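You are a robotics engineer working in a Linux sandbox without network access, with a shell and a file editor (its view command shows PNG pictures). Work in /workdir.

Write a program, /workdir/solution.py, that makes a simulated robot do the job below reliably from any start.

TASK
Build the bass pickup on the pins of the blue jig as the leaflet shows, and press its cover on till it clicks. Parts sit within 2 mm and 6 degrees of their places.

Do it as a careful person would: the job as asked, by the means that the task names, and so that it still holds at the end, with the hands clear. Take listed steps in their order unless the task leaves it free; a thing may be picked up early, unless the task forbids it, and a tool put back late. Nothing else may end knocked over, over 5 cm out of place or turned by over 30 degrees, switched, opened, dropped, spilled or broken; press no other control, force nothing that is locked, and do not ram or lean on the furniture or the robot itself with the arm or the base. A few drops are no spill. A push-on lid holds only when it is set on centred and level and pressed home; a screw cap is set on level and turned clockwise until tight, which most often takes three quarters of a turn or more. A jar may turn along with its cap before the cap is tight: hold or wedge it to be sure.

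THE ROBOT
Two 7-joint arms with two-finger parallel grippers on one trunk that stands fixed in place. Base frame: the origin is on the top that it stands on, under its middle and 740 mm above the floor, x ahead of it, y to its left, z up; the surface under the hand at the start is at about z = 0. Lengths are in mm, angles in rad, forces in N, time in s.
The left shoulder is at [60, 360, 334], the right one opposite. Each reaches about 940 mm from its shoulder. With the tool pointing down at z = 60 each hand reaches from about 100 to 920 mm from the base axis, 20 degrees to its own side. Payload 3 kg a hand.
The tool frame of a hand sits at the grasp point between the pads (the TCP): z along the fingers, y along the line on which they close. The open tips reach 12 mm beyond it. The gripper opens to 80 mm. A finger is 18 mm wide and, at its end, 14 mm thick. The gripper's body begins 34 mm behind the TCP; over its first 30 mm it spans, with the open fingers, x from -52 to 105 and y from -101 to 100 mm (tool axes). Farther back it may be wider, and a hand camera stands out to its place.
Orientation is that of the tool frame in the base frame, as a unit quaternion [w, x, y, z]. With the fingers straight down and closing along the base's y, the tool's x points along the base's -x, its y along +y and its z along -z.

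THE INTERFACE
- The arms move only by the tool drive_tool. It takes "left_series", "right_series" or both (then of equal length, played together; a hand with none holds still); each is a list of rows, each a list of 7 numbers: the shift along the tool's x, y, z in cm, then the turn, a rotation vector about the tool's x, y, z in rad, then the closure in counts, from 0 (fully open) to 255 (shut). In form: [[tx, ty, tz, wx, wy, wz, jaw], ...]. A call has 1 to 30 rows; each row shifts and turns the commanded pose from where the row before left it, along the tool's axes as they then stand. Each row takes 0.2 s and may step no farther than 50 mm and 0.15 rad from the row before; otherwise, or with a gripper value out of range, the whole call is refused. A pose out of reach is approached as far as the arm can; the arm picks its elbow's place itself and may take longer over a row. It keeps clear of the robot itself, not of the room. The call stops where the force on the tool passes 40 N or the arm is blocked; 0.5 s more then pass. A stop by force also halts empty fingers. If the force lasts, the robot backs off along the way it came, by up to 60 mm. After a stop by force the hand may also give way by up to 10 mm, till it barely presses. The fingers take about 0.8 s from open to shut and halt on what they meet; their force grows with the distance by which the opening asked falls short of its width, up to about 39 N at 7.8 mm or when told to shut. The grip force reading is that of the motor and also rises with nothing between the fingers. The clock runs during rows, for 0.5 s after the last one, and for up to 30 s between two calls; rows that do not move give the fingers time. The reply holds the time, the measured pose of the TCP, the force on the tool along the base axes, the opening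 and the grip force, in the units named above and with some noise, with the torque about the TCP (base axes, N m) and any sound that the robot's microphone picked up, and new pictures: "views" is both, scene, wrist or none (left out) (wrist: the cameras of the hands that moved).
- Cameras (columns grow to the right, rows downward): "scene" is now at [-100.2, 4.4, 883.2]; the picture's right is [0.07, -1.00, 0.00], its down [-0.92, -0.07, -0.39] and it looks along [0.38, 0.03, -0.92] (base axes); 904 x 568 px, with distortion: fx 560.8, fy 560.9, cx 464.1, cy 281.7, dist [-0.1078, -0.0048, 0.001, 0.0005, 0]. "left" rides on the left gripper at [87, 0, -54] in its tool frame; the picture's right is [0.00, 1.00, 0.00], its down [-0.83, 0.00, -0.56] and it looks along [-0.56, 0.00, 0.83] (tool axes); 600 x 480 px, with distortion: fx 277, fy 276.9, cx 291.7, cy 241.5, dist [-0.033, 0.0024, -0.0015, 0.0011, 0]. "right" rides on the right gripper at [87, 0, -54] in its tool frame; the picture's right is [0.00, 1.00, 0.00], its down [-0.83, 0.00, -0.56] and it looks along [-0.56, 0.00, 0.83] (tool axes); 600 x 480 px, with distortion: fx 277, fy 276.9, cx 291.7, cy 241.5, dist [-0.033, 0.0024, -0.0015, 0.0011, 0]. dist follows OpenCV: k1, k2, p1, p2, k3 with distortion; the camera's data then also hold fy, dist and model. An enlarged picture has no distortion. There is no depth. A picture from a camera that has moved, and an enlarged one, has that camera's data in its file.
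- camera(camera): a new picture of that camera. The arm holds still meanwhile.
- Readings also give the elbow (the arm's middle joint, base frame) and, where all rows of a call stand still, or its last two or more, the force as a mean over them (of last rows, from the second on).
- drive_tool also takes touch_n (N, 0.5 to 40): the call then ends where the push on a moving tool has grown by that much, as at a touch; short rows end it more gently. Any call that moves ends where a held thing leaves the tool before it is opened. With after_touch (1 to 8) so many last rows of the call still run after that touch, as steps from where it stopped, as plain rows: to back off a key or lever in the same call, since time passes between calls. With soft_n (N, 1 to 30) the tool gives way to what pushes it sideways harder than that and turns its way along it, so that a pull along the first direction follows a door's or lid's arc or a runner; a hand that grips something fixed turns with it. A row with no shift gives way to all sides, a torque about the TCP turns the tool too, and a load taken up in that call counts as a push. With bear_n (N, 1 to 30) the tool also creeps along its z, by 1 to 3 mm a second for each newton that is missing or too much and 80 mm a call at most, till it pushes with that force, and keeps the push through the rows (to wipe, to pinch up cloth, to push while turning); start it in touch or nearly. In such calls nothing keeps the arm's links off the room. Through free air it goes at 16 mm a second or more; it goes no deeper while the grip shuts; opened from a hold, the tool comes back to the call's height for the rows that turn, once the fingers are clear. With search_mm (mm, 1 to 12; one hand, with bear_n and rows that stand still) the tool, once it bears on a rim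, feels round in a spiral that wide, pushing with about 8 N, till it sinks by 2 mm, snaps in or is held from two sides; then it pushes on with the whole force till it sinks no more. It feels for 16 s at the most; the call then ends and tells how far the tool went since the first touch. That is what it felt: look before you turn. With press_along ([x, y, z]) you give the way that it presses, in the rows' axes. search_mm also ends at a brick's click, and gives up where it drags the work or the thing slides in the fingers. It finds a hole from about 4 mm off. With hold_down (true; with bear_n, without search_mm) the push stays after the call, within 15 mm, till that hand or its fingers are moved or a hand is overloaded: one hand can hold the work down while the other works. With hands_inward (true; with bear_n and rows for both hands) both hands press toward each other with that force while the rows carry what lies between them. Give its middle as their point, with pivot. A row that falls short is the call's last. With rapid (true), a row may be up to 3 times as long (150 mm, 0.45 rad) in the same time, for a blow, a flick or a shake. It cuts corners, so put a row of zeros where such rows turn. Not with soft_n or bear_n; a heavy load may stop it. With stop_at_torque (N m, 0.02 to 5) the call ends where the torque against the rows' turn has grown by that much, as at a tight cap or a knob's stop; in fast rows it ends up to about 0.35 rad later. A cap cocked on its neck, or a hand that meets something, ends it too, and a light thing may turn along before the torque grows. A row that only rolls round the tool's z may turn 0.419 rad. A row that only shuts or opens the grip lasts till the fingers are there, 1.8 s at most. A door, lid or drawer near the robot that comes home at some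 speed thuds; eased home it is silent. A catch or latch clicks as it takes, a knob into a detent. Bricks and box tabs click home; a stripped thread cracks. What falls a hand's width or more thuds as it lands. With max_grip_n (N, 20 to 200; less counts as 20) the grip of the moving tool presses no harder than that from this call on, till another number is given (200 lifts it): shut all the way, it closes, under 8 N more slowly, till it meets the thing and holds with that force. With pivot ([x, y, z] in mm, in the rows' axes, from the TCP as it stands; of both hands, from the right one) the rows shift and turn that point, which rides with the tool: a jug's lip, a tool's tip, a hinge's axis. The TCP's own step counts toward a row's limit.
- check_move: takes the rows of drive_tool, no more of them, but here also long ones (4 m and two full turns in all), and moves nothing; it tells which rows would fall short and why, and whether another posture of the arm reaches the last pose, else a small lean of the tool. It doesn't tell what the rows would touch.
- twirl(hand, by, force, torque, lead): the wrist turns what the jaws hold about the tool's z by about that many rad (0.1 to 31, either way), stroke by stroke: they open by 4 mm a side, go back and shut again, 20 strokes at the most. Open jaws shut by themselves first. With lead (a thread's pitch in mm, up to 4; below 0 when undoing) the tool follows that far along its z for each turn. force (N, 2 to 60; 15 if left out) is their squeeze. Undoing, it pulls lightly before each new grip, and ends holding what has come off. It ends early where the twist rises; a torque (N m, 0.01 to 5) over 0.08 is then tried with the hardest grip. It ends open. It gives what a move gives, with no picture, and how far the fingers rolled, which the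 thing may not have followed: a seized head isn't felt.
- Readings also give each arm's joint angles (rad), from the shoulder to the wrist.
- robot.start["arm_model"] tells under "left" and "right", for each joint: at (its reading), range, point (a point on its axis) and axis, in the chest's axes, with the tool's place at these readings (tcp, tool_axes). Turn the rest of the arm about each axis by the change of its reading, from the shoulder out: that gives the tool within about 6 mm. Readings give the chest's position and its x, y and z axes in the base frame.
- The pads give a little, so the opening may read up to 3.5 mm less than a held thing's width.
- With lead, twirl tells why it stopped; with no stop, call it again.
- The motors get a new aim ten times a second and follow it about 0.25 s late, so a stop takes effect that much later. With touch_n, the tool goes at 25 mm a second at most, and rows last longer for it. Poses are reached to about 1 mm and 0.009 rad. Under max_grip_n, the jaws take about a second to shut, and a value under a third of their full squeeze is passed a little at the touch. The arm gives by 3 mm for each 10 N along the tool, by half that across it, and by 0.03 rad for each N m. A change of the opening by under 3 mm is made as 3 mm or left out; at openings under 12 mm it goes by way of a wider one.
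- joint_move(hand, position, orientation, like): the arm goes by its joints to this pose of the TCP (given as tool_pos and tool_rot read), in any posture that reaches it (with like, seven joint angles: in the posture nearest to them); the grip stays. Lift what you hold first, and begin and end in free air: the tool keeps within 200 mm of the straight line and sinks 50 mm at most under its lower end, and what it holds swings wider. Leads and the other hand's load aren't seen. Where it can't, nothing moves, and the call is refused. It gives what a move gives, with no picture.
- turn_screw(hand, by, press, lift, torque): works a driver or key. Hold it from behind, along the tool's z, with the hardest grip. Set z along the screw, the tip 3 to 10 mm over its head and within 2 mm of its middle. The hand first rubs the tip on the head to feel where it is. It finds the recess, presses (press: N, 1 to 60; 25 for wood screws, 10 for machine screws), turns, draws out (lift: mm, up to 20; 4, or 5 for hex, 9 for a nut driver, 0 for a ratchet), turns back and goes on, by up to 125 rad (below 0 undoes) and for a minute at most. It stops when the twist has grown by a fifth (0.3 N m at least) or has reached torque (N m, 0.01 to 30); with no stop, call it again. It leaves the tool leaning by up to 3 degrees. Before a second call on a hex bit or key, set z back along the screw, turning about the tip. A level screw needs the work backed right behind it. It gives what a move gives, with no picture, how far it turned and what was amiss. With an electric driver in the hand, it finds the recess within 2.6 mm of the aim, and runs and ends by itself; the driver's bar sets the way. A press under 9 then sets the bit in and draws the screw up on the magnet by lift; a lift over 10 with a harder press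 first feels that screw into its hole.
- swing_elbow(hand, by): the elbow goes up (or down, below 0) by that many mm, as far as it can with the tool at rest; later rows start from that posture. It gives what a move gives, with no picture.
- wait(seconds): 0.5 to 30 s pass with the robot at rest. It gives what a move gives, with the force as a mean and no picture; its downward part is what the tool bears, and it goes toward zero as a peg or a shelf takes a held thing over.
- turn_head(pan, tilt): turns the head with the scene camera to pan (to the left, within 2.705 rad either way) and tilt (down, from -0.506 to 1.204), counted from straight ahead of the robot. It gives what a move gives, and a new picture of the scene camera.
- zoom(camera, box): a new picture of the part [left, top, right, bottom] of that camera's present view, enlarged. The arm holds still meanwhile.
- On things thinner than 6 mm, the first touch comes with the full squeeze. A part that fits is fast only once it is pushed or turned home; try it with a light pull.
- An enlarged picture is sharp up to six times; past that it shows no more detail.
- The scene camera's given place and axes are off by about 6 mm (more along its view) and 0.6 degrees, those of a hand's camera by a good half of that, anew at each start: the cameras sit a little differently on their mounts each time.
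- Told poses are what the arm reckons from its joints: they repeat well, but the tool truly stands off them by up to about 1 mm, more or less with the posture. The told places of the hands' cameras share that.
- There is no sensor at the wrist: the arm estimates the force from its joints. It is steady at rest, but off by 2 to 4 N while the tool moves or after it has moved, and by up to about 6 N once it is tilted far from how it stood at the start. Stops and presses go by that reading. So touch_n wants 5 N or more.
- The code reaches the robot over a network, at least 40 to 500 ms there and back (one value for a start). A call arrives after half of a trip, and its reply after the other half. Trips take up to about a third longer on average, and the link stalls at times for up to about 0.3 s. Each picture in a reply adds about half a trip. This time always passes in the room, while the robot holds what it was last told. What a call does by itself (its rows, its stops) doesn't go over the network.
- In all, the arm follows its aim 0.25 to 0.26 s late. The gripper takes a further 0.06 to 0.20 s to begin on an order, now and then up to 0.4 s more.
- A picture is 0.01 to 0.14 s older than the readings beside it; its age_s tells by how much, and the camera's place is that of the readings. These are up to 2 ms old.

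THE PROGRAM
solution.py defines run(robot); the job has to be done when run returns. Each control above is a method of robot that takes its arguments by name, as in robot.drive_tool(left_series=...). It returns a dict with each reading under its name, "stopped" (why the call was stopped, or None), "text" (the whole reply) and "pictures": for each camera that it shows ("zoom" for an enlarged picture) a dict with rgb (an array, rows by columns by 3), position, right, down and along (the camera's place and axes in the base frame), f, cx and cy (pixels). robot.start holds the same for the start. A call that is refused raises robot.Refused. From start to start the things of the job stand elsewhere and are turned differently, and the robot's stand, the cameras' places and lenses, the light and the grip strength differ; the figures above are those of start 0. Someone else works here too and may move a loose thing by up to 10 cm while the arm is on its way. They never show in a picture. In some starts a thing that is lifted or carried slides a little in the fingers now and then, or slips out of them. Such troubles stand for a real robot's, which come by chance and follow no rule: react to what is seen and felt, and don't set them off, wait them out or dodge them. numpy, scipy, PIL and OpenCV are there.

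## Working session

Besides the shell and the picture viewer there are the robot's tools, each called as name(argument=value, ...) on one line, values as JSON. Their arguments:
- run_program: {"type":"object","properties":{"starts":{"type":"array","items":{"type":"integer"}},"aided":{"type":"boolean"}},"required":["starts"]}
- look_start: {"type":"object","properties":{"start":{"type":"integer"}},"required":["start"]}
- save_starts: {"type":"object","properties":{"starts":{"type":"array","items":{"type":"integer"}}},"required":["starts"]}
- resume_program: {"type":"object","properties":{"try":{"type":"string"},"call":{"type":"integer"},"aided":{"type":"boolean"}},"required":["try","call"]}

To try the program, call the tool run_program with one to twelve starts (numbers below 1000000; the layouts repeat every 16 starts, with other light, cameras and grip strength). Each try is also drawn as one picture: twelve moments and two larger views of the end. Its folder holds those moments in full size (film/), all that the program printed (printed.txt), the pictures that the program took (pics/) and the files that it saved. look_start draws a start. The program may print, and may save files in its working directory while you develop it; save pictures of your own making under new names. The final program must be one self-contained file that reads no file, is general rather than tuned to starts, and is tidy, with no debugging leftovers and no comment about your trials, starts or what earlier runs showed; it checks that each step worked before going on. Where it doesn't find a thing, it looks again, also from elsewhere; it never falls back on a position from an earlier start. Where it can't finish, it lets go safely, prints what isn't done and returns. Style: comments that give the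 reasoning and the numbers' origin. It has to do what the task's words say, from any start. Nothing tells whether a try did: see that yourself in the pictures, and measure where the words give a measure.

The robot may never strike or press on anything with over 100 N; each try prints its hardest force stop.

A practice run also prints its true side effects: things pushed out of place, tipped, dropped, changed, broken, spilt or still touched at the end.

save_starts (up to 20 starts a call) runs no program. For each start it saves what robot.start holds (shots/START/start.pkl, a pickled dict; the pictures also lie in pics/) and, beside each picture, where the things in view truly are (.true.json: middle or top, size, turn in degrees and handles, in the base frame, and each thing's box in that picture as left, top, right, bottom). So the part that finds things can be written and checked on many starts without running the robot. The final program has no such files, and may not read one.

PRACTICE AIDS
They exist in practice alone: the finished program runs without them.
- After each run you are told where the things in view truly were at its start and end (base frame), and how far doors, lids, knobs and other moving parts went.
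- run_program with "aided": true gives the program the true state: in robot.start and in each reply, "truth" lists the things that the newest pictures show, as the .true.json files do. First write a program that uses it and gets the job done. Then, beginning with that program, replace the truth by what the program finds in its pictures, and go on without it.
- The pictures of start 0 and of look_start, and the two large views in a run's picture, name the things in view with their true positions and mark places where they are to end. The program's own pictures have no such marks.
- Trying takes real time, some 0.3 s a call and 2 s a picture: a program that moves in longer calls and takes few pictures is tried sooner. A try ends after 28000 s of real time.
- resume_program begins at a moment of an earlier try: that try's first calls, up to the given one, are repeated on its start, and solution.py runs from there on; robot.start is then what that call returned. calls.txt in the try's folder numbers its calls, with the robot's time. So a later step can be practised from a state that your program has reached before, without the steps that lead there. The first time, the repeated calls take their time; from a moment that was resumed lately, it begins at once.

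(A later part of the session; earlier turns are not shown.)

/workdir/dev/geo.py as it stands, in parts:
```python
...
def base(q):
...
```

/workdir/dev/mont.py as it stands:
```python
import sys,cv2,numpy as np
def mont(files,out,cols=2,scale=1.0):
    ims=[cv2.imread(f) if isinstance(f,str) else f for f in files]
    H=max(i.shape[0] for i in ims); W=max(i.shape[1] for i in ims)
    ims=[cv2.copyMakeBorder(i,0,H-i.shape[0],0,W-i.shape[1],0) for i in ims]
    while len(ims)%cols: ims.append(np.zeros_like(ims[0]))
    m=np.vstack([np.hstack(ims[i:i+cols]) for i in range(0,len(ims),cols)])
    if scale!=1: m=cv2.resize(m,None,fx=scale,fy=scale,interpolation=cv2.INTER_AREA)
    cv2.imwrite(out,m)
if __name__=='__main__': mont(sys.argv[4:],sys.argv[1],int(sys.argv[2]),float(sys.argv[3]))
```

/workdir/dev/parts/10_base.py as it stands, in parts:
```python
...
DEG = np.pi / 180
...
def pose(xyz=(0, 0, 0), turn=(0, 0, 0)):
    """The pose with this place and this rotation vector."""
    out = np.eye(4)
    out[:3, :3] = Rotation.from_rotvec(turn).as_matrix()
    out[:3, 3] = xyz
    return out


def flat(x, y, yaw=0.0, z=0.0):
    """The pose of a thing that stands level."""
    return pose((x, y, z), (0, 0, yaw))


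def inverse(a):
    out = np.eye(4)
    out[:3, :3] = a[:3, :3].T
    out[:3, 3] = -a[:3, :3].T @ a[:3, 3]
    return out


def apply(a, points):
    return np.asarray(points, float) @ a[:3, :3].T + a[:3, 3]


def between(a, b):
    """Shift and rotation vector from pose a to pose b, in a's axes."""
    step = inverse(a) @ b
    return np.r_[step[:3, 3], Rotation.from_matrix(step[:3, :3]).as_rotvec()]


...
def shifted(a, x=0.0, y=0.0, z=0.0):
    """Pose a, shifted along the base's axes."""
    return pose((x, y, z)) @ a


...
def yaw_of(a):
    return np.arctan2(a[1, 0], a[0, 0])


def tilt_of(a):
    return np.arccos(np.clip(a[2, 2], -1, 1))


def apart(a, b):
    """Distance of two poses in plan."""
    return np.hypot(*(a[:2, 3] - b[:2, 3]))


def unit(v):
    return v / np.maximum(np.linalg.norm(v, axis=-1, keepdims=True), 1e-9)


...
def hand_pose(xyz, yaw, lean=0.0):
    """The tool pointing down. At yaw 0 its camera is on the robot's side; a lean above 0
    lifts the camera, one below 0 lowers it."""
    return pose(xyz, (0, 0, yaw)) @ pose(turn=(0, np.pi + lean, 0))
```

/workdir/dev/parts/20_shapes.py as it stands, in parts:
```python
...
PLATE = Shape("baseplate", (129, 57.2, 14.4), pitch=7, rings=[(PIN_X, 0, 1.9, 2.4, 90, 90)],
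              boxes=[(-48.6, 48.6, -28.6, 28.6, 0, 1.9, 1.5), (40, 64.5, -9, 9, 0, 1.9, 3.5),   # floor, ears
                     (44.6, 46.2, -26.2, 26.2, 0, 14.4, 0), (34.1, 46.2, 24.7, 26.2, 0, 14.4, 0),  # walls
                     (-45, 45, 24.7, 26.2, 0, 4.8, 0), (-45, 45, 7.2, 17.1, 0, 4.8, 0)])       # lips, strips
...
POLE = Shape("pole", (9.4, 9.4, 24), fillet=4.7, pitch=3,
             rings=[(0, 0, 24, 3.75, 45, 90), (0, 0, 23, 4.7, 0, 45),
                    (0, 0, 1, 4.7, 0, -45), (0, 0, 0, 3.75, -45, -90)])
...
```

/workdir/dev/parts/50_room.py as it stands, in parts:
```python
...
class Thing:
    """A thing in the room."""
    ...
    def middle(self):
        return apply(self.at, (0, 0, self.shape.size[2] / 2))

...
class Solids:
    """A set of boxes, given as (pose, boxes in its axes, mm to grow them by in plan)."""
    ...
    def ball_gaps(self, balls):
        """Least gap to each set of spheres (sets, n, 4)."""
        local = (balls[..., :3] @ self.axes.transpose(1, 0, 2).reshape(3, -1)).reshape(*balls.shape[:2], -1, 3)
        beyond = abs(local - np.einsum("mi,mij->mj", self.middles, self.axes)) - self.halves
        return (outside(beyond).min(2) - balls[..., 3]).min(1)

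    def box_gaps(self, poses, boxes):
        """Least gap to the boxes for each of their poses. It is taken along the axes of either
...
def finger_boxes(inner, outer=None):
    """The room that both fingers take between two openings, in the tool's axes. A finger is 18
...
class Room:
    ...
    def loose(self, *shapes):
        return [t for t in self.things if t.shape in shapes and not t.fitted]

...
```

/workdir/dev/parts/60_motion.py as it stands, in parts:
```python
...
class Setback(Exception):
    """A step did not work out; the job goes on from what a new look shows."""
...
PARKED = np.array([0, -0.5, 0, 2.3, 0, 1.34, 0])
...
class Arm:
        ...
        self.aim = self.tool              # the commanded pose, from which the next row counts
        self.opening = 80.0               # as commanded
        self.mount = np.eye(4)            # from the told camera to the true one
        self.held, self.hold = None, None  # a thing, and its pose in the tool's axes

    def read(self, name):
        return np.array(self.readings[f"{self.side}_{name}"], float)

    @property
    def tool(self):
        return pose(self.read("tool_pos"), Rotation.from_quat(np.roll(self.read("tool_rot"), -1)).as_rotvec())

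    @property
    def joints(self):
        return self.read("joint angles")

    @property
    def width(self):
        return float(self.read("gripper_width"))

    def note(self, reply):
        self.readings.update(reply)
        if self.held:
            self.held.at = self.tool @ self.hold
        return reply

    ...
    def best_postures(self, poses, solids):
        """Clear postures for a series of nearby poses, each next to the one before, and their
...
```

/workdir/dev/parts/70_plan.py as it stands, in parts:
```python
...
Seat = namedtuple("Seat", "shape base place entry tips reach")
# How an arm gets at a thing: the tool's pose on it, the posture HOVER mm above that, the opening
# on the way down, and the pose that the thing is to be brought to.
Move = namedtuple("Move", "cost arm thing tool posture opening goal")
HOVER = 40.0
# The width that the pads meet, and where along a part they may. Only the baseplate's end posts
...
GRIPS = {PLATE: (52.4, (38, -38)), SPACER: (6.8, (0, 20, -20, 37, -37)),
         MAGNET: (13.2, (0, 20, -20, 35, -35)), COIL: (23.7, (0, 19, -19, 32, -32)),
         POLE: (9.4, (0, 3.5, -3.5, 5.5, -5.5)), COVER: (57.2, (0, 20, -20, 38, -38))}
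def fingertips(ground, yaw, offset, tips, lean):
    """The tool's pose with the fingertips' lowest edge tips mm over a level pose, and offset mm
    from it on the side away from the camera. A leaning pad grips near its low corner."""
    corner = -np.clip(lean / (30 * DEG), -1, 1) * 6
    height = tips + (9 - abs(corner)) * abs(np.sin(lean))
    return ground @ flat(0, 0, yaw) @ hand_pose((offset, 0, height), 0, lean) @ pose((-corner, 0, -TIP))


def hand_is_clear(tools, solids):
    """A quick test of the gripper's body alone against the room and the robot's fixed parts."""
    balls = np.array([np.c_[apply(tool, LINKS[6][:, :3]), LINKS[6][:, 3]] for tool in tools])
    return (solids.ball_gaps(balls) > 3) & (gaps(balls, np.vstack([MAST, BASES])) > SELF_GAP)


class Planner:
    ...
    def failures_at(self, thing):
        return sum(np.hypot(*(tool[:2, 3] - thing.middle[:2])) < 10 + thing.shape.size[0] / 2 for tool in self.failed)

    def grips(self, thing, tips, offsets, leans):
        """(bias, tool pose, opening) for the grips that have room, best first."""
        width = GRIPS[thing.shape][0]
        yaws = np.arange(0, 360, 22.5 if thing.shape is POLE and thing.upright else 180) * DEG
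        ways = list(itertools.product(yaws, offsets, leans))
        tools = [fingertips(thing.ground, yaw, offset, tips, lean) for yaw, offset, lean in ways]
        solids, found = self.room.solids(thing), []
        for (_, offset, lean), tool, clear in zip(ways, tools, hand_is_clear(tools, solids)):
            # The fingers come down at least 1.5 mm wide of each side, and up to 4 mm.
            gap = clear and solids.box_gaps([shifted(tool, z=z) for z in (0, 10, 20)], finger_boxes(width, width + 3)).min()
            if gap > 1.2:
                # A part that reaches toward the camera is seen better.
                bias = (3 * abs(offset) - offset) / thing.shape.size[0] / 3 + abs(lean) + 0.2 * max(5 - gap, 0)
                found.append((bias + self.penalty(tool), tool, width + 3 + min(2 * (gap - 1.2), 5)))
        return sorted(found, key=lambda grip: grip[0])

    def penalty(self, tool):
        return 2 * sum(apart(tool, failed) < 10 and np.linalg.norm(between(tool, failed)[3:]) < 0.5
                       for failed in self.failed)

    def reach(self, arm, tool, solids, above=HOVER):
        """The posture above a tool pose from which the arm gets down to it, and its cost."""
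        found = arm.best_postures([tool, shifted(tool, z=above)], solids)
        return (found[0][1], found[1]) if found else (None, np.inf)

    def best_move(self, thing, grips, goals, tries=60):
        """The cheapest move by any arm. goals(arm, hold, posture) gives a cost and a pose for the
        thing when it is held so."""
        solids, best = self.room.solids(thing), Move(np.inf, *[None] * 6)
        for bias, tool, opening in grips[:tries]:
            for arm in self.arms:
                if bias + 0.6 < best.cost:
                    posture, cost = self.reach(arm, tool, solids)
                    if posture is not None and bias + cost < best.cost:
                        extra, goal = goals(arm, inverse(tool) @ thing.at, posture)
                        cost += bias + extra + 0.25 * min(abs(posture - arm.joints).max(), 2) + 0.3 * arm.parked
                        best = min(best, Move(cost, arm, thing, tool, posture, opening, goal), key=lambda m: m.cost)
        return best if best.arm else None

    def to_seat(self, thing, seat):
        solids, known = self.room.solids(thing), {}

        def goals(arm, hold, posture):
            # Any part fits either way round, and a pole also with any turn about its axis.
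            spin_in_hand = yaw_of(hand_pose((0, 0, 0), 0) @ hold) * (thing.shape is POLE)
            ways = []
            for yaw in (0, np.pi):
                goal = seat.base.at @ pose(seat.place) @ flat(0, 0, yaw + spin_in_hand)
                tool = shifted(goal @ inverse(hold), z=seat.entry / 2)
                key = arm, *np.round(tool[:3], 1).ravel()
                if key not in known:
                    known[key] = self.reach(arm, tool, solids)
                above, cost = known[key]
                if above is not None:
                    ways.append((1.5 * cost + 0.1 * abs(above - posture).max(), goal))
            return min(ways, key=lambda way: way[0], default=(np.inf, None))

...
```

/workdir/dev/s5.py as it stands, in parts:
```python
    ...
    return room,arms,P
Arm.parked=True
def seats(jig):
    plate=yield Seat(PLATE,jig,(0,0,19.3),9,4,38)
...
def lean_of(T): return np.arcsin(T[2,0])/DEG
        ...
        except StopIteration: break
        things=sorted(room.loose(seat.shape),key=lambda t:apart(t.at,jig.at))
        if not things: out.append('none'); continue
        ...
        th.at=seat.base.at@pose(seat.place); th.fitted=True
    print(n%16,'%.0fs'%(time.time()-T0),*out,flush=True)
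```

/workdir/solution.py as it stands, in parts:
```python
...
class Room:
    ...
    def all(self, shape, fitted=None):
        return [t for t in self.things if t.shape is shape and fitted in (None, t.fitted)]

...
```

```bash
cd /workdir && python3 - <<'E'
p='/workdir/dev/parts/70_plan.py'; s=open(p).read()
a=s.index("# How an arm gets"); b=s.index("HOVER = 40")
s=s[:a]+'''# A way to get at a thing: the tool's pose on it, the width that the pads meet there (0 where the
# shut fingertips press on its top), and the opening on the way down.
Grip = namedtuple("Grip", "bias tool width opening")
# A grip, the arm and its posture HOVER mm above, and the pose that the thing is to be brought to.
Move = namedtuple("Move", "cost thing grip arm posture goal seated", defaults=[False])
'''+s[b:]
a=s.index("    def grips(self")
s=s[:a]+'''    def penalty(self, tool):
        return 2 * sum(apart(tool, failed) < 10 and np.linalg.norm(between(tool, failed)[3:]) < 0.5
                       for failed in self.failed)

    def grips(self, thing, heights, offsets, leans, yaws=(0, 180)):
        """The grips that have room, best first."""
        ground, solids, found = thing.ground, self.room.solids(thing), []
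        if thing.shape is POLE and thing.upright:
            # Any side will do; close by another thing, only those in line with that one.
            near = min((t for t in self.room.things if t.shape is not POLE),
                       key=lambda t: Solids([(t.at, t.shape.boxes, 0)]).box_gaps(thing.at, POLE.boxes)[0])
            ground, yaws = flat(*ground[:2, 3], yaw_of(near.at), ground[2, 3]), np.arange(0, 360, 22.5)
        ways = list(itertools.product(yaws, offsets, heights, leans))
        tools = [fingertips(ground, yaw * DEG, offset, tips, lean * DEG) for yaw, offset, tips, lean in ways]
        for (yaw, offset, tips, lean), tool, clear in zip(ways, tools, hand_is_clear(tools, solids)):
            end_on = not thing.upright and yaw % 180
            width = POLE.size[2] if end_on else GRIPS[thing.shape][0]
            # The fingers come down 1.5 to 4 mm wide of each side.
            down = [shifted(tool, z=z) for z in (0, 10, 20)]
            gap = clear and not (end_on and offset) and solids.box_gaps(down, finger_boxes(width, width + 3)).min()
            if gap > 1:
                # A part that reaches toward the camera is seen better.
                bias = (abs(offset) - offset / 3) / thing.shape.size[0] + abs(lean * DEG) + 0.2 * max(5 - gap, 0)
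                bias += 0.03 * (tips - min(heights)) + bool(end_on) + self.penalty(tool)
                found.append(Grip(bias, tool, width, width + 3 + min(2 * (gap - 1), 5)))
        return sorted(found, key=lambda grip: grip.bias)

    def reach(self, arm, tool, solids):
        """The posture above a tool pose from which the arm gets down to it, and its cost."""
        found = arm.best_postures([tool, shifted(tool, z=HOVER)], solids)
        return (found[0][1], found[1]) if found else (None, np.inf)

    def best_move(self, thing, grips, goals):
        """The cheapest move by either arm, or None. goals(move, hold) gives a further cost and a
        pose for the thing when it is held so."""
        solids, moves, best = self.room.solids(thing), [], None
        for grip, arm in itertools.product(grips[:120], self.arms):
            posture, cost = self.reach(arm, grip.tool, solids) if len(moves) < 32 else (None, 0)
            if posture is not None:
                cost += grip.bias + 0.25 * min(abs(posture - arm.joints).max(), 2) + 0.3 * arm.parked
                moves.append(Move(cost, thing, grip, arm, posture, None))
        for move in sorted(moves, key=lambda m: m.cost):
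            if not best or move.cost < best.cost:
                extra, goal = goals(move, inverse(move.grip.tool) @ thing.at)
                if goal is not None and (not best or move.cost + extra < best.cost):
                    best = move._replace(cost=move.cost + extra, goal=goal)
        return best

    def seat_grips(self, thing, seat):
        return self.grips(thing, [seat.tips], [x for x in GRIPS[thing.shape][1] if abs(x) <= seat.reach], [0])

    def to_seat(self, thing, seat):
        solids, known = self.room.solids(thing), {}

        def goals(move, hold):
            # Every part fits either way round, and a pole with any turn about its axis.
            spun = yaw_of(hand_pose((0, 0, 0), 0) @ hold) if thing.shape is POLE else 0
            ways = []
            for yaw in (0, np.pi):
                goal = seat.base.at @ pose(seat.place) @ flat(0, 0, yaw + spun)
                tool = goal @ inverse(hold)
                key = move.arm, *np.round(tool[:3], 1).ravel()
                if key not in known:
                    known[key] = self.reach(move.arm, shifted(tool, z=seat.entry / 2), solids)
                above, cost = known[key]
                if above is not None:
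                    ways.append((1.5 * cost + 0.1 * abs(above - move.posture).max() + self.penalty(tool), goal))
            return min(ways, key=lambda way: way[0], default=(0, None))

        move = thing.upright and self.best_move(thing, self.seat_grips(thing, seat), goals)
        return move and move._replace(seated=True)

    def open_spot(self, arm, posture, thing, hold, rest):
        """A pose for a held thing, resting as given on an open spot that this arm reaches; or None."""
        solids = self.room.solids(thing)
        balls = np.c_[self.spots, np.tile((5, thing.shape.size.max() / 2), (len(self.spots), 1))]
        room = self.room.solids(thing, floor=-200).ball_gaps(balls[:, None])
        # Both arms work best midway between the robot and the leaflets. A lying pole needs room
        # for a hand that leans low over it.
        awkward = np.hypot(*(self.spots - (310, 0.2 * arm.model.shoulder[1])).T) + np.maximum(self.spots[:, 0] - 350, 0)
        order = np.argsort(awkward + 6 * np.maximum((40 if rest[2, 2] ** 2 > 0.5 else 110) - room, 0))
        for spot in self.spots[order[room[order] > 20]][:24:3]:
            ways = []
            for yaw in np.arange(0, 360, 30) * DEG:
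                goal = flat(*spot, yaw) @ rest
                tool = goal @ inverse(hold)
                if hand_is_clear([tool], solids)[0] and solids.box_gaps(tool, finger_boxes(0, 30))[0] > 3:
                    above, cost = self.reach(arm, tool, solids)
                    if above is not None:
                        ways.append((cost + 0.1 * abs(above - posture).max() + self.penalty(tool), goal))
            if ways:
                return min(ways, key=lambda way: way[0])[1]
        return None

    def carried(self, thing, _=None):
        """A move by any grip to an open spot."""
        heights = [3.5] if thing.shape is not POLE else [8, 16] if thing.upright else [1.5]
        grips = self.grips(thing, heights, GRIPS[thing.shape][1], (0, 15, -15, 30, -28, 45, 55),
                           (0, 180) if thing.upright else (0, 90, 180, 270))
        rest = LEVEL if thing.upright else LYING
        return self.best_move(thing, grips, lambda move, hold: (0, self.open_spot(move.arm, move.posture, thing, hold, rest)))

    def stood_up(self, thing, _=None):
        """The gripper's body keeps off the table from a lean of -33 degrees to one of 51. Taken at
        one and set down at the other, a lying pole is 6 degrees from upright; it stands up to 17."""
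        def goals(move, hold):
            turned = hand_pose((0, 0, 0), 0, -33 * DEG) @ hold
            low_end = apply(turned, [(0, 0, 0), (0, 0, POLE.size[2])])
            x, y, z = low_end[low_end[:, 2].argmin()]
            return 0, self.open_spot(move.arm, move.posture, thing, hold, shifted(turned, -x, -y, 0.4 - z))

        return not thing.upright and self.best_move(thing, self.grips(thing, [1.0], [5], [51]), goals)

    def dragged(self, thing, seat):
        """A move that presses the shut fingertips on a part's top and slides it to where a grip fits.
        That takes the gripper's short side, not its long one, near whatever was in the way."""
        if thing.shape in (POLE, PLATE):
            return None
        solids, start, grips = self.room.solids(thing), thing.at, []
        for yaw, lean, offset in itertools.product((90, 105, 75, 270, 285, 255), (0, -8, -16, -25), (0, -4)):
            tool = fingertips(thing.ground, yaw * DEG, offset * (not lean), thing.shape.size[2], lean * DEG)
            if hand_is_clear([tool], solids)[0] and solids.box_gaps(tool, finger_boxes(0))[0] > 1:
                grips.append(Grip(0.1 * abs(lean) + 0.02 * abs(yaw % 180 - 90) - 0.05 * offset + self.penalty(tool), tool, 0, 0))
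        tight = min(solids.box_gaps(shifted(start, z=3), thing.shape.boxes)[0] - 0.5, 4)

        def goals(move, hold):
            for far, way, turn in sorted(itertools.product(range(20, 150, 15), range(-75, 80, 15), (0, 20, -20)),
                                         key=lambda slide: slide[0] + 0.3 * abs(slide[1]) + 0.5 * abs(slide[2])):
                step = -far * np.array([np.cos(way * DEG), np.sin(way * DEG)])
                path = [shifted(start @ flat(0, 0, turn * DEG * share), *(step * share)) for share in np.linspace(0, 1, far // 6)]
                tools = [at @ inverse(hold) for at in path]
                if (solids.box_gaps([shifted(at, z=3) for at in path], thing.shape.boxes).min() > tight
                        and solids.box_gaps(tools, finger_boxes(0)).min() > 1 and hand_is_clear(tools, solids).all()):
                    # It may lag behind the fingers, so a grip has to fit 10 mm short of the end, too.
                    fits = True
                    for thing.at in (path[-1], shifted(path[-1], *-10 * unit(step))):
                        fits = fits and self.seat_grips(thing, seat)
                    thing.at = start
                    if fits and move.arm.best_postures(tools[::3], solids):
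                        return 0, path[-1]
            return 0, None

        return self.best_move(thing, sorted(grips, key=lambda grip: grip.bias)[:3], goals)

    def next_move(self, seat):
        """The next move toward getting a part onto this seat."""
        # The nearest go first, which clears the way to the others; those that gave trouble last.
        things = sorted(self.room.loose(seat.shape), key=lambda t: apart(t.at, seat.base.at) + 1000 * self.failures_at(t))
        if not things:
            raise Setback(f"no loose {seat.shape.name} is in sight")
        for thing in things:
            for way in (self.to_seat, self.stood_up, self.carried, self.dragged):
                move = way(thing, seat)
                if move:
                    return move
        for thing in sorted(self.room.loose(*GRIPS), key=lambda t: apart(t.at, things[0].at)):
            move = thing not in things and apart(thing.at, things[0].at) < 150 and self.carried(thing)
            if move:
                return move
        raise Setback(f"no grip fits the {seat.shape.name}")
'''
open(p,'w').write(s)
p='/workdir/dev/parts/60_motion.py'; s=open(p).read()
s=s.replace('''    def note(self, reply):''','''    @property
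    def parked(self):
        return abs(self.joints - PARKED).max() < 0.05

    def note(self, reply):''')
open(p,'w').write(s)
p='/workdir/dev/s5.py'; s=open(p).read()
s=s.replace("Arm.parked=True\n","")
a=s.index("        things=sorted(room.loose(seat.shape)"); b=s.index("    print(n%16")
s=s[:a]+'''        for k in range(6):
            t0=time.time()
            try: m=P.next_move(seat)
            except Setback as e:
                out.append('\\n     <<%s %.0fs>>'%(e,time.time()-t0)); th=(room.loose(seat.shape) or [Thing(POLE,LEVEL)])[0]; break
            th=m.thing
            if m.seated: out.append('%s%s%.1f'%(seat.shape.name[0],m.arm.side[0].upper(),m.cost)); break
            out.append('\\n     <%s %s%s: %s %s lean %.0f cost %.1f to %s tilt %.0f %.0fs>'%(th.shape.name,th.middle[:2].round(),'' if th.upright else ' LYING','carry' if m.grip.width else 'DRAG',m.arm.side,lean_of(m.grip.tool),m.cost,m.goal[:2,3].round(),tilt_of(m.goal)/DEG,time.time()-t0))
            th.at=m.goal
            if th.shape is POLE and abs(th.at[2,2])>.7: th.at=flat(*th.middle[:2])
        th.at=seat.base.at@pose(seat.place); th.fitted=True
'''+s[b:]
open(p,'w').write(s)
E
export OMP_NUM_THREADS=1 OPENBLAS_NUM_THREADS=1; (timeout 570 python3 dev/s5.py $(seq 16 23) > /tmp/o1 2>&1 & timeout 570 python3 dev/s5.py $(seq 24 31) >/tmp/o2 2>&1; wait; cat /tmp/o1 /tmp/o2)
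```

```text
0 12s bR1.4 sL1.1 sR1.1 
     <magnet [ 493. -178.]: DRAG right lean -0 cost 0.7 to [ 443. -178.] tilt 0 0s> mR1.1 cL1.8 cR1.2 pR2.1 pR1.0 pR1.0 pL1.5 pL1.1 pL3.5 pR1.2 
     <pole [  78. -246.]: carry left lean -28 cost 2.8 to [333. 135.] tilt 0 1s> pR1.1 cL1.1
1 10s bR1.5 
     <spacer [ 510. -105.]: DRAG right lean -8 cost 2.0 to [ 445. -105.] tilt 0 1s> sL1.1 sL1.2 mR1.1 cR1.1 cL2.6 pR1.0 pL1.3 pL1.2 pL1.1 pL1.2 pL2.4 pR1.0 pL1.5 
     <cover [462. 162.]: DRAG left lean -0 cost 0.7 to [442. 162.] tilt 0 0s> cL1.0
2 8s bL2.3 sL1.2 sL1.3 mR1.3 cL1.2 cR1.5 pL1.2 pL1.1 pL1.5 pL1.2 pL1.9 pL3.3 pL1.3 
     <<no loose pole is in sight 0s>> cR2.2
3 12s bR1.6 sL1.2 sL1.3 mR1.3 cR1.3 cR1.5 pL1.4 pL1.1 pL1.5 pR1.3 
     <pole [126. -32.]: carry left lean 45 cost 2.1 to [326.  92.] tilt 0 1s> pL1.3 
     <pole [ 373. -219.] LYING: carry left lean 51 cost 4.3 to [326.  92.] tilt 6 0s> pL1.3 pL1.3 pR1.2 cL1.4
4 12s bL1.4 sL1.2 sL1.3 
     <magnet [ 490. -251.]: DRAG right lean -0 cost 0.7 to [ 455. -251.] tilt 0 0s> mL1.3 cL1.2 
     <coil [461. 147.]: DRAG left lean -0 cost 0.7 to [441. 147.] tilt 0 0s> cL1.1 pL1.2 pL1.0 pR1.1 pL1.7 pL1.2 pL1.2 pR5.7 pR4.7 
     <cover [ 257. -136.]: carry left lean -0 cost 1.1 to [336.  97.] tilt 0 1s> cL1.2
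5 9s bR1.4 sR1.0 
     <spacer [ 457. -216.]: carry right lean 15 cost 1.9 to [204.  97.] tilt 0 1s> sR1.4 mL1.3 cL2.6 cR1.2 pR1.1 pL1.1 pL1.4 pL1.2 pL1.1 pR1.1 pL2.4 pL3.6 cL1.1
6 14s bL1.6 sR3.8 sR5.0 mR9.3 cR5.3 cL1.6 pR8.1 pR5.7 pR8.6 pR5.7 
     <pole [ 149. -413.]: carry right lean 55 cost 3.6 to [310. -70.] tilt 0 2s> pR6.0 
     <pole [ 539. -664.]: carry right lean 45 cost 2.4 to [ 262. -118.] tilt 0 1s> pR7.0 pR5.7 pR5.7 
     <cover [ 476. -203.]: DRAG right lean -0 cost 0.7 to [ 426. -203.] tilt 0 0s> cR5.4
7 8s bR1.4 sL1.1 
     <spacer [ 488. -123.]: DRAG right lean -0 cost 0.7 to [ 453. -123.] tilt 0 0s> sR1.0 
     <magnet [ 481. -236.]: carry right lean 45 cost 2.8 to [159.  68.] tilt 0 0s> mR2.5 cL1.0 cL2.5 pR1.1 pL1.1 pL1.1 pR1.1 pL1.1 pL1.7 pL2.6 pL2.6 cR1.2
8 12s bR1.4 sR1.6 
     <spacer [ 459. -272.]: carry right lean -0 cost 1.4 to [210. -18.] tilt 0 1s> sL1.5 mL3.7 cL1.1 cL1.2 pL2.4 pL1.2 pR1.1 pL1.2 pL1.2 pL1.2 
     <pole [ 123. -105.] LYING: carry right lean 51 cost 2.9 to [234. -66.] tilt 6 0s> pL1.2 pL1.3 
     <cover [474.  37.]: DRAG left lean -0 cost 0.7 to [439.  37.] tilt 0 0s> cL1.1
9 8s bR1.6 sR1.1 
     <spacer [ 494. -172.]: DRAG right lean -0 cost 0.9 to [ 459. -172.] tilt 0 0s> sL1.4 mL1.3 cL1.4 cL1.1 pR1.9 pL1.4 pL1.0 pL1.1 pL1.2 pL1.2 pR4.2 pL3.6 cR1.2
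10 13s bR1.4 
     <spacer [ 481. -177.]: DRAG right lean -0 cost 0.7 to [ 461. -177.] tilt 0 0s> sL1.2 sL1.2 mL4.1 cL1.1 cR1.1 pR1.1 pL1.1 pL1.8 pL1.2 
     <pole [111. -46.]: carry left lean 45 cost 2.4 to [291. 117.] tilt 0 1s> pR1.1 pL1.2 
     <pole [ 149. -258.]: carry left lean -15 cost 1.8 to [291. 117.] tilt 0 2s> pR1.1 pR1.0 cR1.1
11 10s bR1.8 sL1.5 sL1.3 
     <magnet [  71. -124.]: carry left lean 30 cost 2.9 to [175. 157.] tilt 0 0s> mR1.4 cR1.2 cR1.2 pL1.9 pL1.1 pR1.7 pL1.6 pL1.9 pL1.2 pL1.7 pR1.5 
     <cover [403. -12.]: DRAG left lean -0 cost 0.7 to [383. -12.] tilt 0 0s> cR1.1
12 10s bL1.5 sR4.8 sR5.1 mL1.2 cL1.5 cL1.2 pR6.8 pL1.3 pL3.9 
     <pole [ 426. -169.] LYING: carry right lean -0 cost 0.9 to [ 244. -117.] tilt 90 1s> pR7.1 
     <pole [ 255. -111.] LYING: carry right lean 51 cost 2.7 to [279. -87.] tilt 6 0s> pL1.2 
     <<no loose pole is in sight 0s>> 
     <<no loose pole is in sight 0s>> 
     <<no loose pole is in sight 0s>> cL1.1
13 13s bL1.4 sL1.3 sL1.3 
     <magnet [ 55. -94.]: carry right lean -0 cost 4.5 to [322.  82.] tilt 0 0s> mL1.3 cL1.2 cL1.6 pL1.2 pL1.5 pL1.2 pL1.8 pL2.8 pL1.7 
     <pole [ 294. -339.] LYING: carry left lean -0 cost 1.3 to [336. 172.] tilt 90 1s> 
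     <pole [  40. -114.] LYING: carry right lean -15 cost 6.5 to [124. -96.] tilt 90 0s> 
     <pole [130. -86.] LYING: carry left lean 45 cost 3.2 to [220. 240.] tilt 90 1s> 
     <pole [346. 178.] LYING: carry right lean 51 cost 4.1 to [321.  32.] tilt 174 0s> pL1.1 
     <pole [226. 250.] LYING: carry left lean 51 cost 4.6 to [296.  83.] tilt 174 0s> pL1.6 cL2.9
14 8s bR1.5 sR1.0 sL1.2 mL2.4 cL1.1 cR1.2 pR1.0 pR1.1 pR1.8 pL1.1 pL1.2 pR1.0 pL4.3 pL1.3 cR1.2
15 10s bR1.5 
     <spacer [473. -43.]: DRAG right lean -0 cost 0.7 to [453. -43.] tilt 0 0s> sL1.0 sL1.2 mL2.9 cL1.0 cR1.2 pR1.2 pR1.6 pR1.1 pL1.1 
     <pole [131.  16.]: carry right lean -28 cost 2.2 to [ 331. -110.] tilt 0 1s> pL1.1 pL1.2 pL1.5 pL1.8 cL1.1
```

```bash
cd /workdir; ls; ls dev dev/parts; wc -l dev/parts/*; cat dev/build.py dev/load.py; cat dev/parts/10_base.py dev/parts/20_shapes.py
```

```text
dev
pics
runs
shots
solution.py
start0
dev:
build.py
cache16.pkl
cache17.pkl
cache18.pkl
cache19.pkl
cache20.pkl
cache21.pkl
cache22.pkl
cache23.pkl
cache24.pkl
cache25.pkl
cache26.pkl
cache27.pkl
cache28.pkl
cache29.pkl
cache30.pkl
cache31.pkl
f1.py
f2.py
f3.py
f4.py
f5.py
f6.py
g1.pkl
g1.py
g2.pkl
g2.py
g3.py
g4.py
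g5.py
geo.py
k0.py
k1.py
k2.py
load.py
mont.py
p1.py
p2.py
p3.py
parts
probe_lib.py
s0.py
s1.py
s2.py
s3.py
s4.py
s5.py
showlog.py
t1.py
t2.py
t3.py
t4.py
t5.py

dev/parts:
10_base.py
20_shapes.py
30_sight.py
40_arm.py
50_room.py
55_survey.py
60_motion.py
70_plan.py
   96 dev/parts/10_base.py
  104 dev/parts/20_shapes.py
  132 dev/parts/30_sight.py
  118 dev/parts/40_arm.py
  117 dev/parts/50_room.py
  123 dev/parts/55_survey.py
  228 dev/parts/60_motion.py
  204 dev/parts/70_plan.py
 1122 total
"""python3 dev/build.py [extra files...]: parts (+ extra, for probes) -> solution.py"""
import glob,sys
files=sorted(glob.glob('/workdir/dev/parts/*.py'))+sys.argv[1:]
open('/workdir/solution.py','w').write('\n\n\n'.join(open(f).read().strip('\n') for f in files)+'\n')
"""exec the parts into one namespace for offline work"""
import glob, numpy as np, cv2, pickle, sys, time
np.set_printoptions(precision=2,suppress=True,linewidth=200)
for _f in sorted(glob.glob('/workdir/dev/parts/*.py')):
    exec(compile(open(_f).read(),_f,'exec'),globals())
sys.path.insert(0,'/workdir/dev')
from mont import mont
def draw(view,items,im=None):
    im=view.rgb[:,:,::-1].copy() if im is None else im
    for shape,at,hiders,col in items:
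        p,_=view.edges(shape,at,hiders)
        for u in view.pixels(apply(at,p)): cv2.circle(im,tuple(int(round(v*16)) for v in u),20,col,-1,cv2.LINE_AA,4)
    return im
def p6(a): return np.r_[a[:3,3],Rotation.from_matrix(a[:3,:3]).as_euler('xyz',degrees=True)]
import itertools
from collections import namedtuple

import cv2
import numpy as np
from scipy.sparse.csgraph import dijkstra
from scipy.spatial.transform import Rotation

# ---------------------------------------------------------------- poses
# A pose is a 4 x 4 matrix in the base frame, lengths in mm.
DEG = np.pi / 180
SIDES = (-1, 1)


def pose(xyz=(0, 0, 0), turn=(0, 0, 0)):
    """The pose with this place and this rotation vector."""
    out = np.eye(4)
    out[:3, :3] = Rotation.from_rotvec(turn).as_matrix()
    out[:3, 3] = xyz
    return out


def flat(x, y, yaw=0.0, z=0.0):
    """The pose of a thing that stands level."""
    return pose((x, y, z), (0, 0, yaw))


def inverse(a):
    out = np.eye(4)
    out[:3, :3] = a[:3, :3].T
    out[:3, 3] = -a[:3, :3].T @ a[:3, 3]
    return out


def apply(a, points):
    return np.asarray(points, float) @ a[:3, :3].T + a[:3, 3]


def between(a, b):
    """Shift and rotation vector from pose a to pose b, in a's axes."""
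    step = inverse(a) @ b
    return np.r_[step[:3, 3], Rotation.from_matrix(step[:3, :3]).as_rotvec()]


def moved(a, step):
    """The reverse of between()."""
    return a @ pose(step[:3], step[3:])


def shifted(a, x=0.0, y=0.0, z=0.0):
    """Pose a, shifted along the base's axes."""
    return pose((x, y, z)) @ a


def blend(a, b, share):
    return moved(a, between(a, b) * share)


def yaw_of(a):
    return np.arctan2(a[1, 0], a[0, 0])


def tilt_of(a):
    return np.arccos(np.clip(a[2, 2], -1, 1))


def apart(a, b):
    """Distance of two poses in plan."""
    return np.hypot(*(a[:2, 3] - b[:2, 3]))


def unit(v):
    return v / np.maximum(np.linalg.norm(v, axis=-1, keepdims=True), 1e-9)


def wrap(angle, period=2 * np.pi):
    return (angle + period / 2) % period - period / 2


def spin(axis, angles):
    """A stack of rotation matrices about y (axis 1) or z (axis 2)."""
    i, j = (axis + 1) % 3, (axis + 2) % 3
    out = np.zeros(np.shape(angles) + (3, 3))
    out[..., axis, axis] = 1
    out[..., i, i] = out[..., j, j] = np.cos(angles)
    out[..., j, i] = np.sin(angles)
    out[..., i, j] = -np.sin(angles)
    return out


def hand_pose(xyz, yaw, lean=0.0):
    """The tool pointing down. At yaw 0 its camera is on the robot's side; a lean above 0
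    lifts the camera, one below 0 lowers it."""
    return pose(xyz, (0, 0, yaw)) @ pose(turn=(0, np.pi + lean, 0))


# ---------------------------------------------------------------- shapes
MIRRORS = np.array([(a, b, 1) for a in SIDES for b in SIDES], float)


class Shape:
    """A thing as a body (boxes) and as a camera sees it (points on its edges). Its x runs along
    it, and its origin is the middle of its underside.

    boxes are (x0, x1, y0, y1, z0, z1, radius of the corners in plan), rings are level circles
    (x, y, z, radius, and how many degrees the two faces there look up); both are mirrored in x and y.
    An edge point is a row: the middle of its fillet, its direction, the normals of the two faces
    that meet there, and the fillet's radius."""

    def __init__(self, name, size, boxes=None, rings=(), fillet=0.3, pitch=4.0):
        self.name, self.size = name, np.array(size, float)
        length, width, height = size
        if boxes is None:
            boxes = [(-length / 2, length / 2, -width / 2, width / 2, 0, height, fillet)]
        boxes = np.unique([[*np.sort(np.reshape(box[:6], (3, 2)).T * mirror, 0).ravel(), box[6]]
                           for box in boxes for mirror in MIRRORS], axis=0)
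        self.boxes = boxes[:, :6].reshape(-1, 2, 3)
        rows = [row for box, corner in zip(self.boxes, boxes[:, 6])
                for row in self.box_edges(box, corner, fillet, pitch)]
        for x, y, z, radius, *ups in {(a * r[0], b * r[1], *r[2:]) for r in rings for a, b, _ in MIRRORS}:
            for angle in np.arange(15, 360, 30 if radius < 3 else 20) * DEG:
                out = np.array([np.cos(angle), np.sin(angle), 0])
                faces = np.ravel([out * np.cos(up * DEG) + (0, 0, np.sin(up * DEG)) for up in ups])
                rows.append([*(radius * out + (x, y, z)), -out[1], out[0], 0, *faces, 0])
        self.edges = np.array(sorted(rows))

    def box_edges(self, box, corner, fillet, pitch):
        for along, ends in itertools.product(range(3), itertools.product((0, 1), (0, 1))):
            across = [axis for axis in range(3) if axis != along]
            faces = np.eye(3)[across] * np.take(SIDES, ends)[:, None]
            first, last = box[:, along] + np.array([1, -1]) * (1 + (corner if along < 2 else 0))
            if last < first or along == 2 and corner > fillet:
                continue
            count = int((last - first) / pitch) + 3
            for place in first + (last - first) * (np.arange(count) + 0.5) / count:
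                point = np.full(3, place)
                point[across] = box[ends, across]
                # An edge stands free where three of the four quarters round it are air.
                quarters = point + 0.1 * MIRRORS[:, :2] @ faces
                if ((quarters[:, None] > self.boxes[:, 0]) & (quarters[:, None] < self.boxes[:, 1])
                        ).all(2).any(1).sum() == 1:
                    yield [*(point - fillet * faces.sum(0)), *np.eye(3)[along], *faces.ravel(), fillet]

    def outline(self, eye):
        """The edge points that face an eye, and their directions. On a fillet the edge lies where
        the sight line grazes it; a wide fillet seen full on shows no edge."""
        middle, along, one, two, radius = np.split(self.edges, [3, 6, 9, 12], axis=1)
        a, b = (((eye - middle) * face).sum(1, keepdims=True) for face in (one, two))
        grazed = a * b < 0
        points = middle + radius * unit(np.where(grazed, one * abs(b) + two * abs(a), one + two))
        seen = (grazed | (a > 0) & (radius < 1))[:, 0]
        if len(self.boxes) > 1:
            seen &= ~hidden(points, eye, self.boxes, -0.25 - 0.45 * radius.max())
        return points[seen], along[seen]


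def hidden(points, eye, boxes, grown):
    """Whether the sight line from each point to the eye runs through one of the boxes."""
    ray = (eye - points)[:, None] + 1e-9
    thin = (boxes[:, 1] - boxes[:, 0]) / 2 - 0.2
    grown = np.maximum(grown, -thin)
    a, b = (boxes[:, 0] - grown - points[:, None]) / ray, (boxes[:, 1] + grown - points[:, None]) / ray
    enter, leave = np.minimum(a, b).max(2), np.maximum(a, b).min(2)
    return ((leave > np.maximum(enter, 0.01)) & (enter < 1)).any(1)


# All sizes were measured in enlarged pictures of the hand cameras.
PIN_X, POLE_XS, ROW_Y = 57.0, (-28.5, -9.5, 9.5, 28.5), 12.2
JIG = Shape("jig", (184, 80.4, 19.3), fillet=2.5, pitch=6,
            boxes=[(-70.3, 70.3, -40.2, 40.2, -3, 19.3, 2.5), (60, 92.1, -11.9, 11.9, -3, 2.7, 0),
                   (55.6, 58.4, -1.4, 1.4, 10, 27.3, 9)],
            rings=[(PIN_X, 0, 28.3, 1.1, 45, 90), (PIN_X, 0, 27.3, 2.0, 0, 45)])
PLATE = Shape("baseplate", (129, 57.2, 14.4), pitch=7, rings=[(PIN_X, 0, 1.9, 2.4, 90, 90)],
              boxes=[(-48.6, 48.6, -28.6, 28.6, 0, 1.9, 1.5), (40, 64.5, -9, 9, 0, 1.9, 3.5),   # floor, ears
                     (44.6, 46.2, -26.2, 26.2, 0, 14.4, 0), (34.1, 46.2, 24.7, 26.2, 0, 14.4, 0),  # walls
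                     (-45, 45, 24.7, 26.2, 0, 4.8, 0), (-45, 45, 7.2, 17.1, 0, 4.8, 0)])       # lips, strips
SPACER = Shape("spacer", (88, 6.8, 7.8), fillet=0.4, pitch=5)
MAGNET = Shape("magnet", (88, 13.2, 7.9), fillet=0.4, pitch=5)
COIL = Shape("coil", (88, 23.7, 13), fillet=0.2, rings=[(x, 0, 13, 5.06, 90, 90) for x in POLE_XS],
             boxes=[(-44, 44, -11.85, 11.85, 0, 1.2, 6), (-44, 44, -11.85, 11.85, 11.8, 13, 6),
                    (-41, 41, -10.5, 10.5, 0.5, 12.5, 99)])
COVER = Shape("cover", (97.2, 57.2, 24.1), fillet=1.2,
              rings=[(x, ROW_Y, 24.1, 5.6, 90, 90) for x in POLE_XS])
BLOCK = Shape("block", (136, 70, 14), fillet=1.0, pitch=6, rings=[(x, 18, 14, 5.2, 90, 90) for x in (17, 51)])
# A square bar whose fillets are half as wide as itself is a cylinder.
POLE = Shape("pole", (9.4, 9.4, 24), fillet=4.7, pitch=3,
             rings=[(0, 0, 24, 3.75, 45, 90), (0, 0, 23, 4.7, 0, 45),
                    (0, 0, 1, 4.7, 0, -45), (0, 0, 0, 3.75, -45, -90)])


class OpenFingers:
    """The sharp edges of the open fingers that their own camera sees, in the tool's axes."""
    size = np.array([18, 108, 15])
    lines = np.array([[(8.7, 49.45, -4.5), (8.7, 49.45, 6)], [(8.7, 54.4, -4), (8.7, 54.4, 6)],
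                      [(8, 48.5, -5.4), (-8, 48.5, -5.4)], [(-8.85, 42, -5.4), (-8.95, 47.4, -5.4)],
                      [(8.7, 43, 9.65), (8.7, 52, 9.75)], [(8.7, 50, -5.75), (8.7, 53.6, -5.75)]])

    def outline(self, _):
        a, b = np.vstack([self.lines, self.lines * (1, -1, 1)]).swapaxes(0, 1)
        return np.vstack(np.linspace(a, b, 10)), np.tile(unit(b - a), (10, 1))
```

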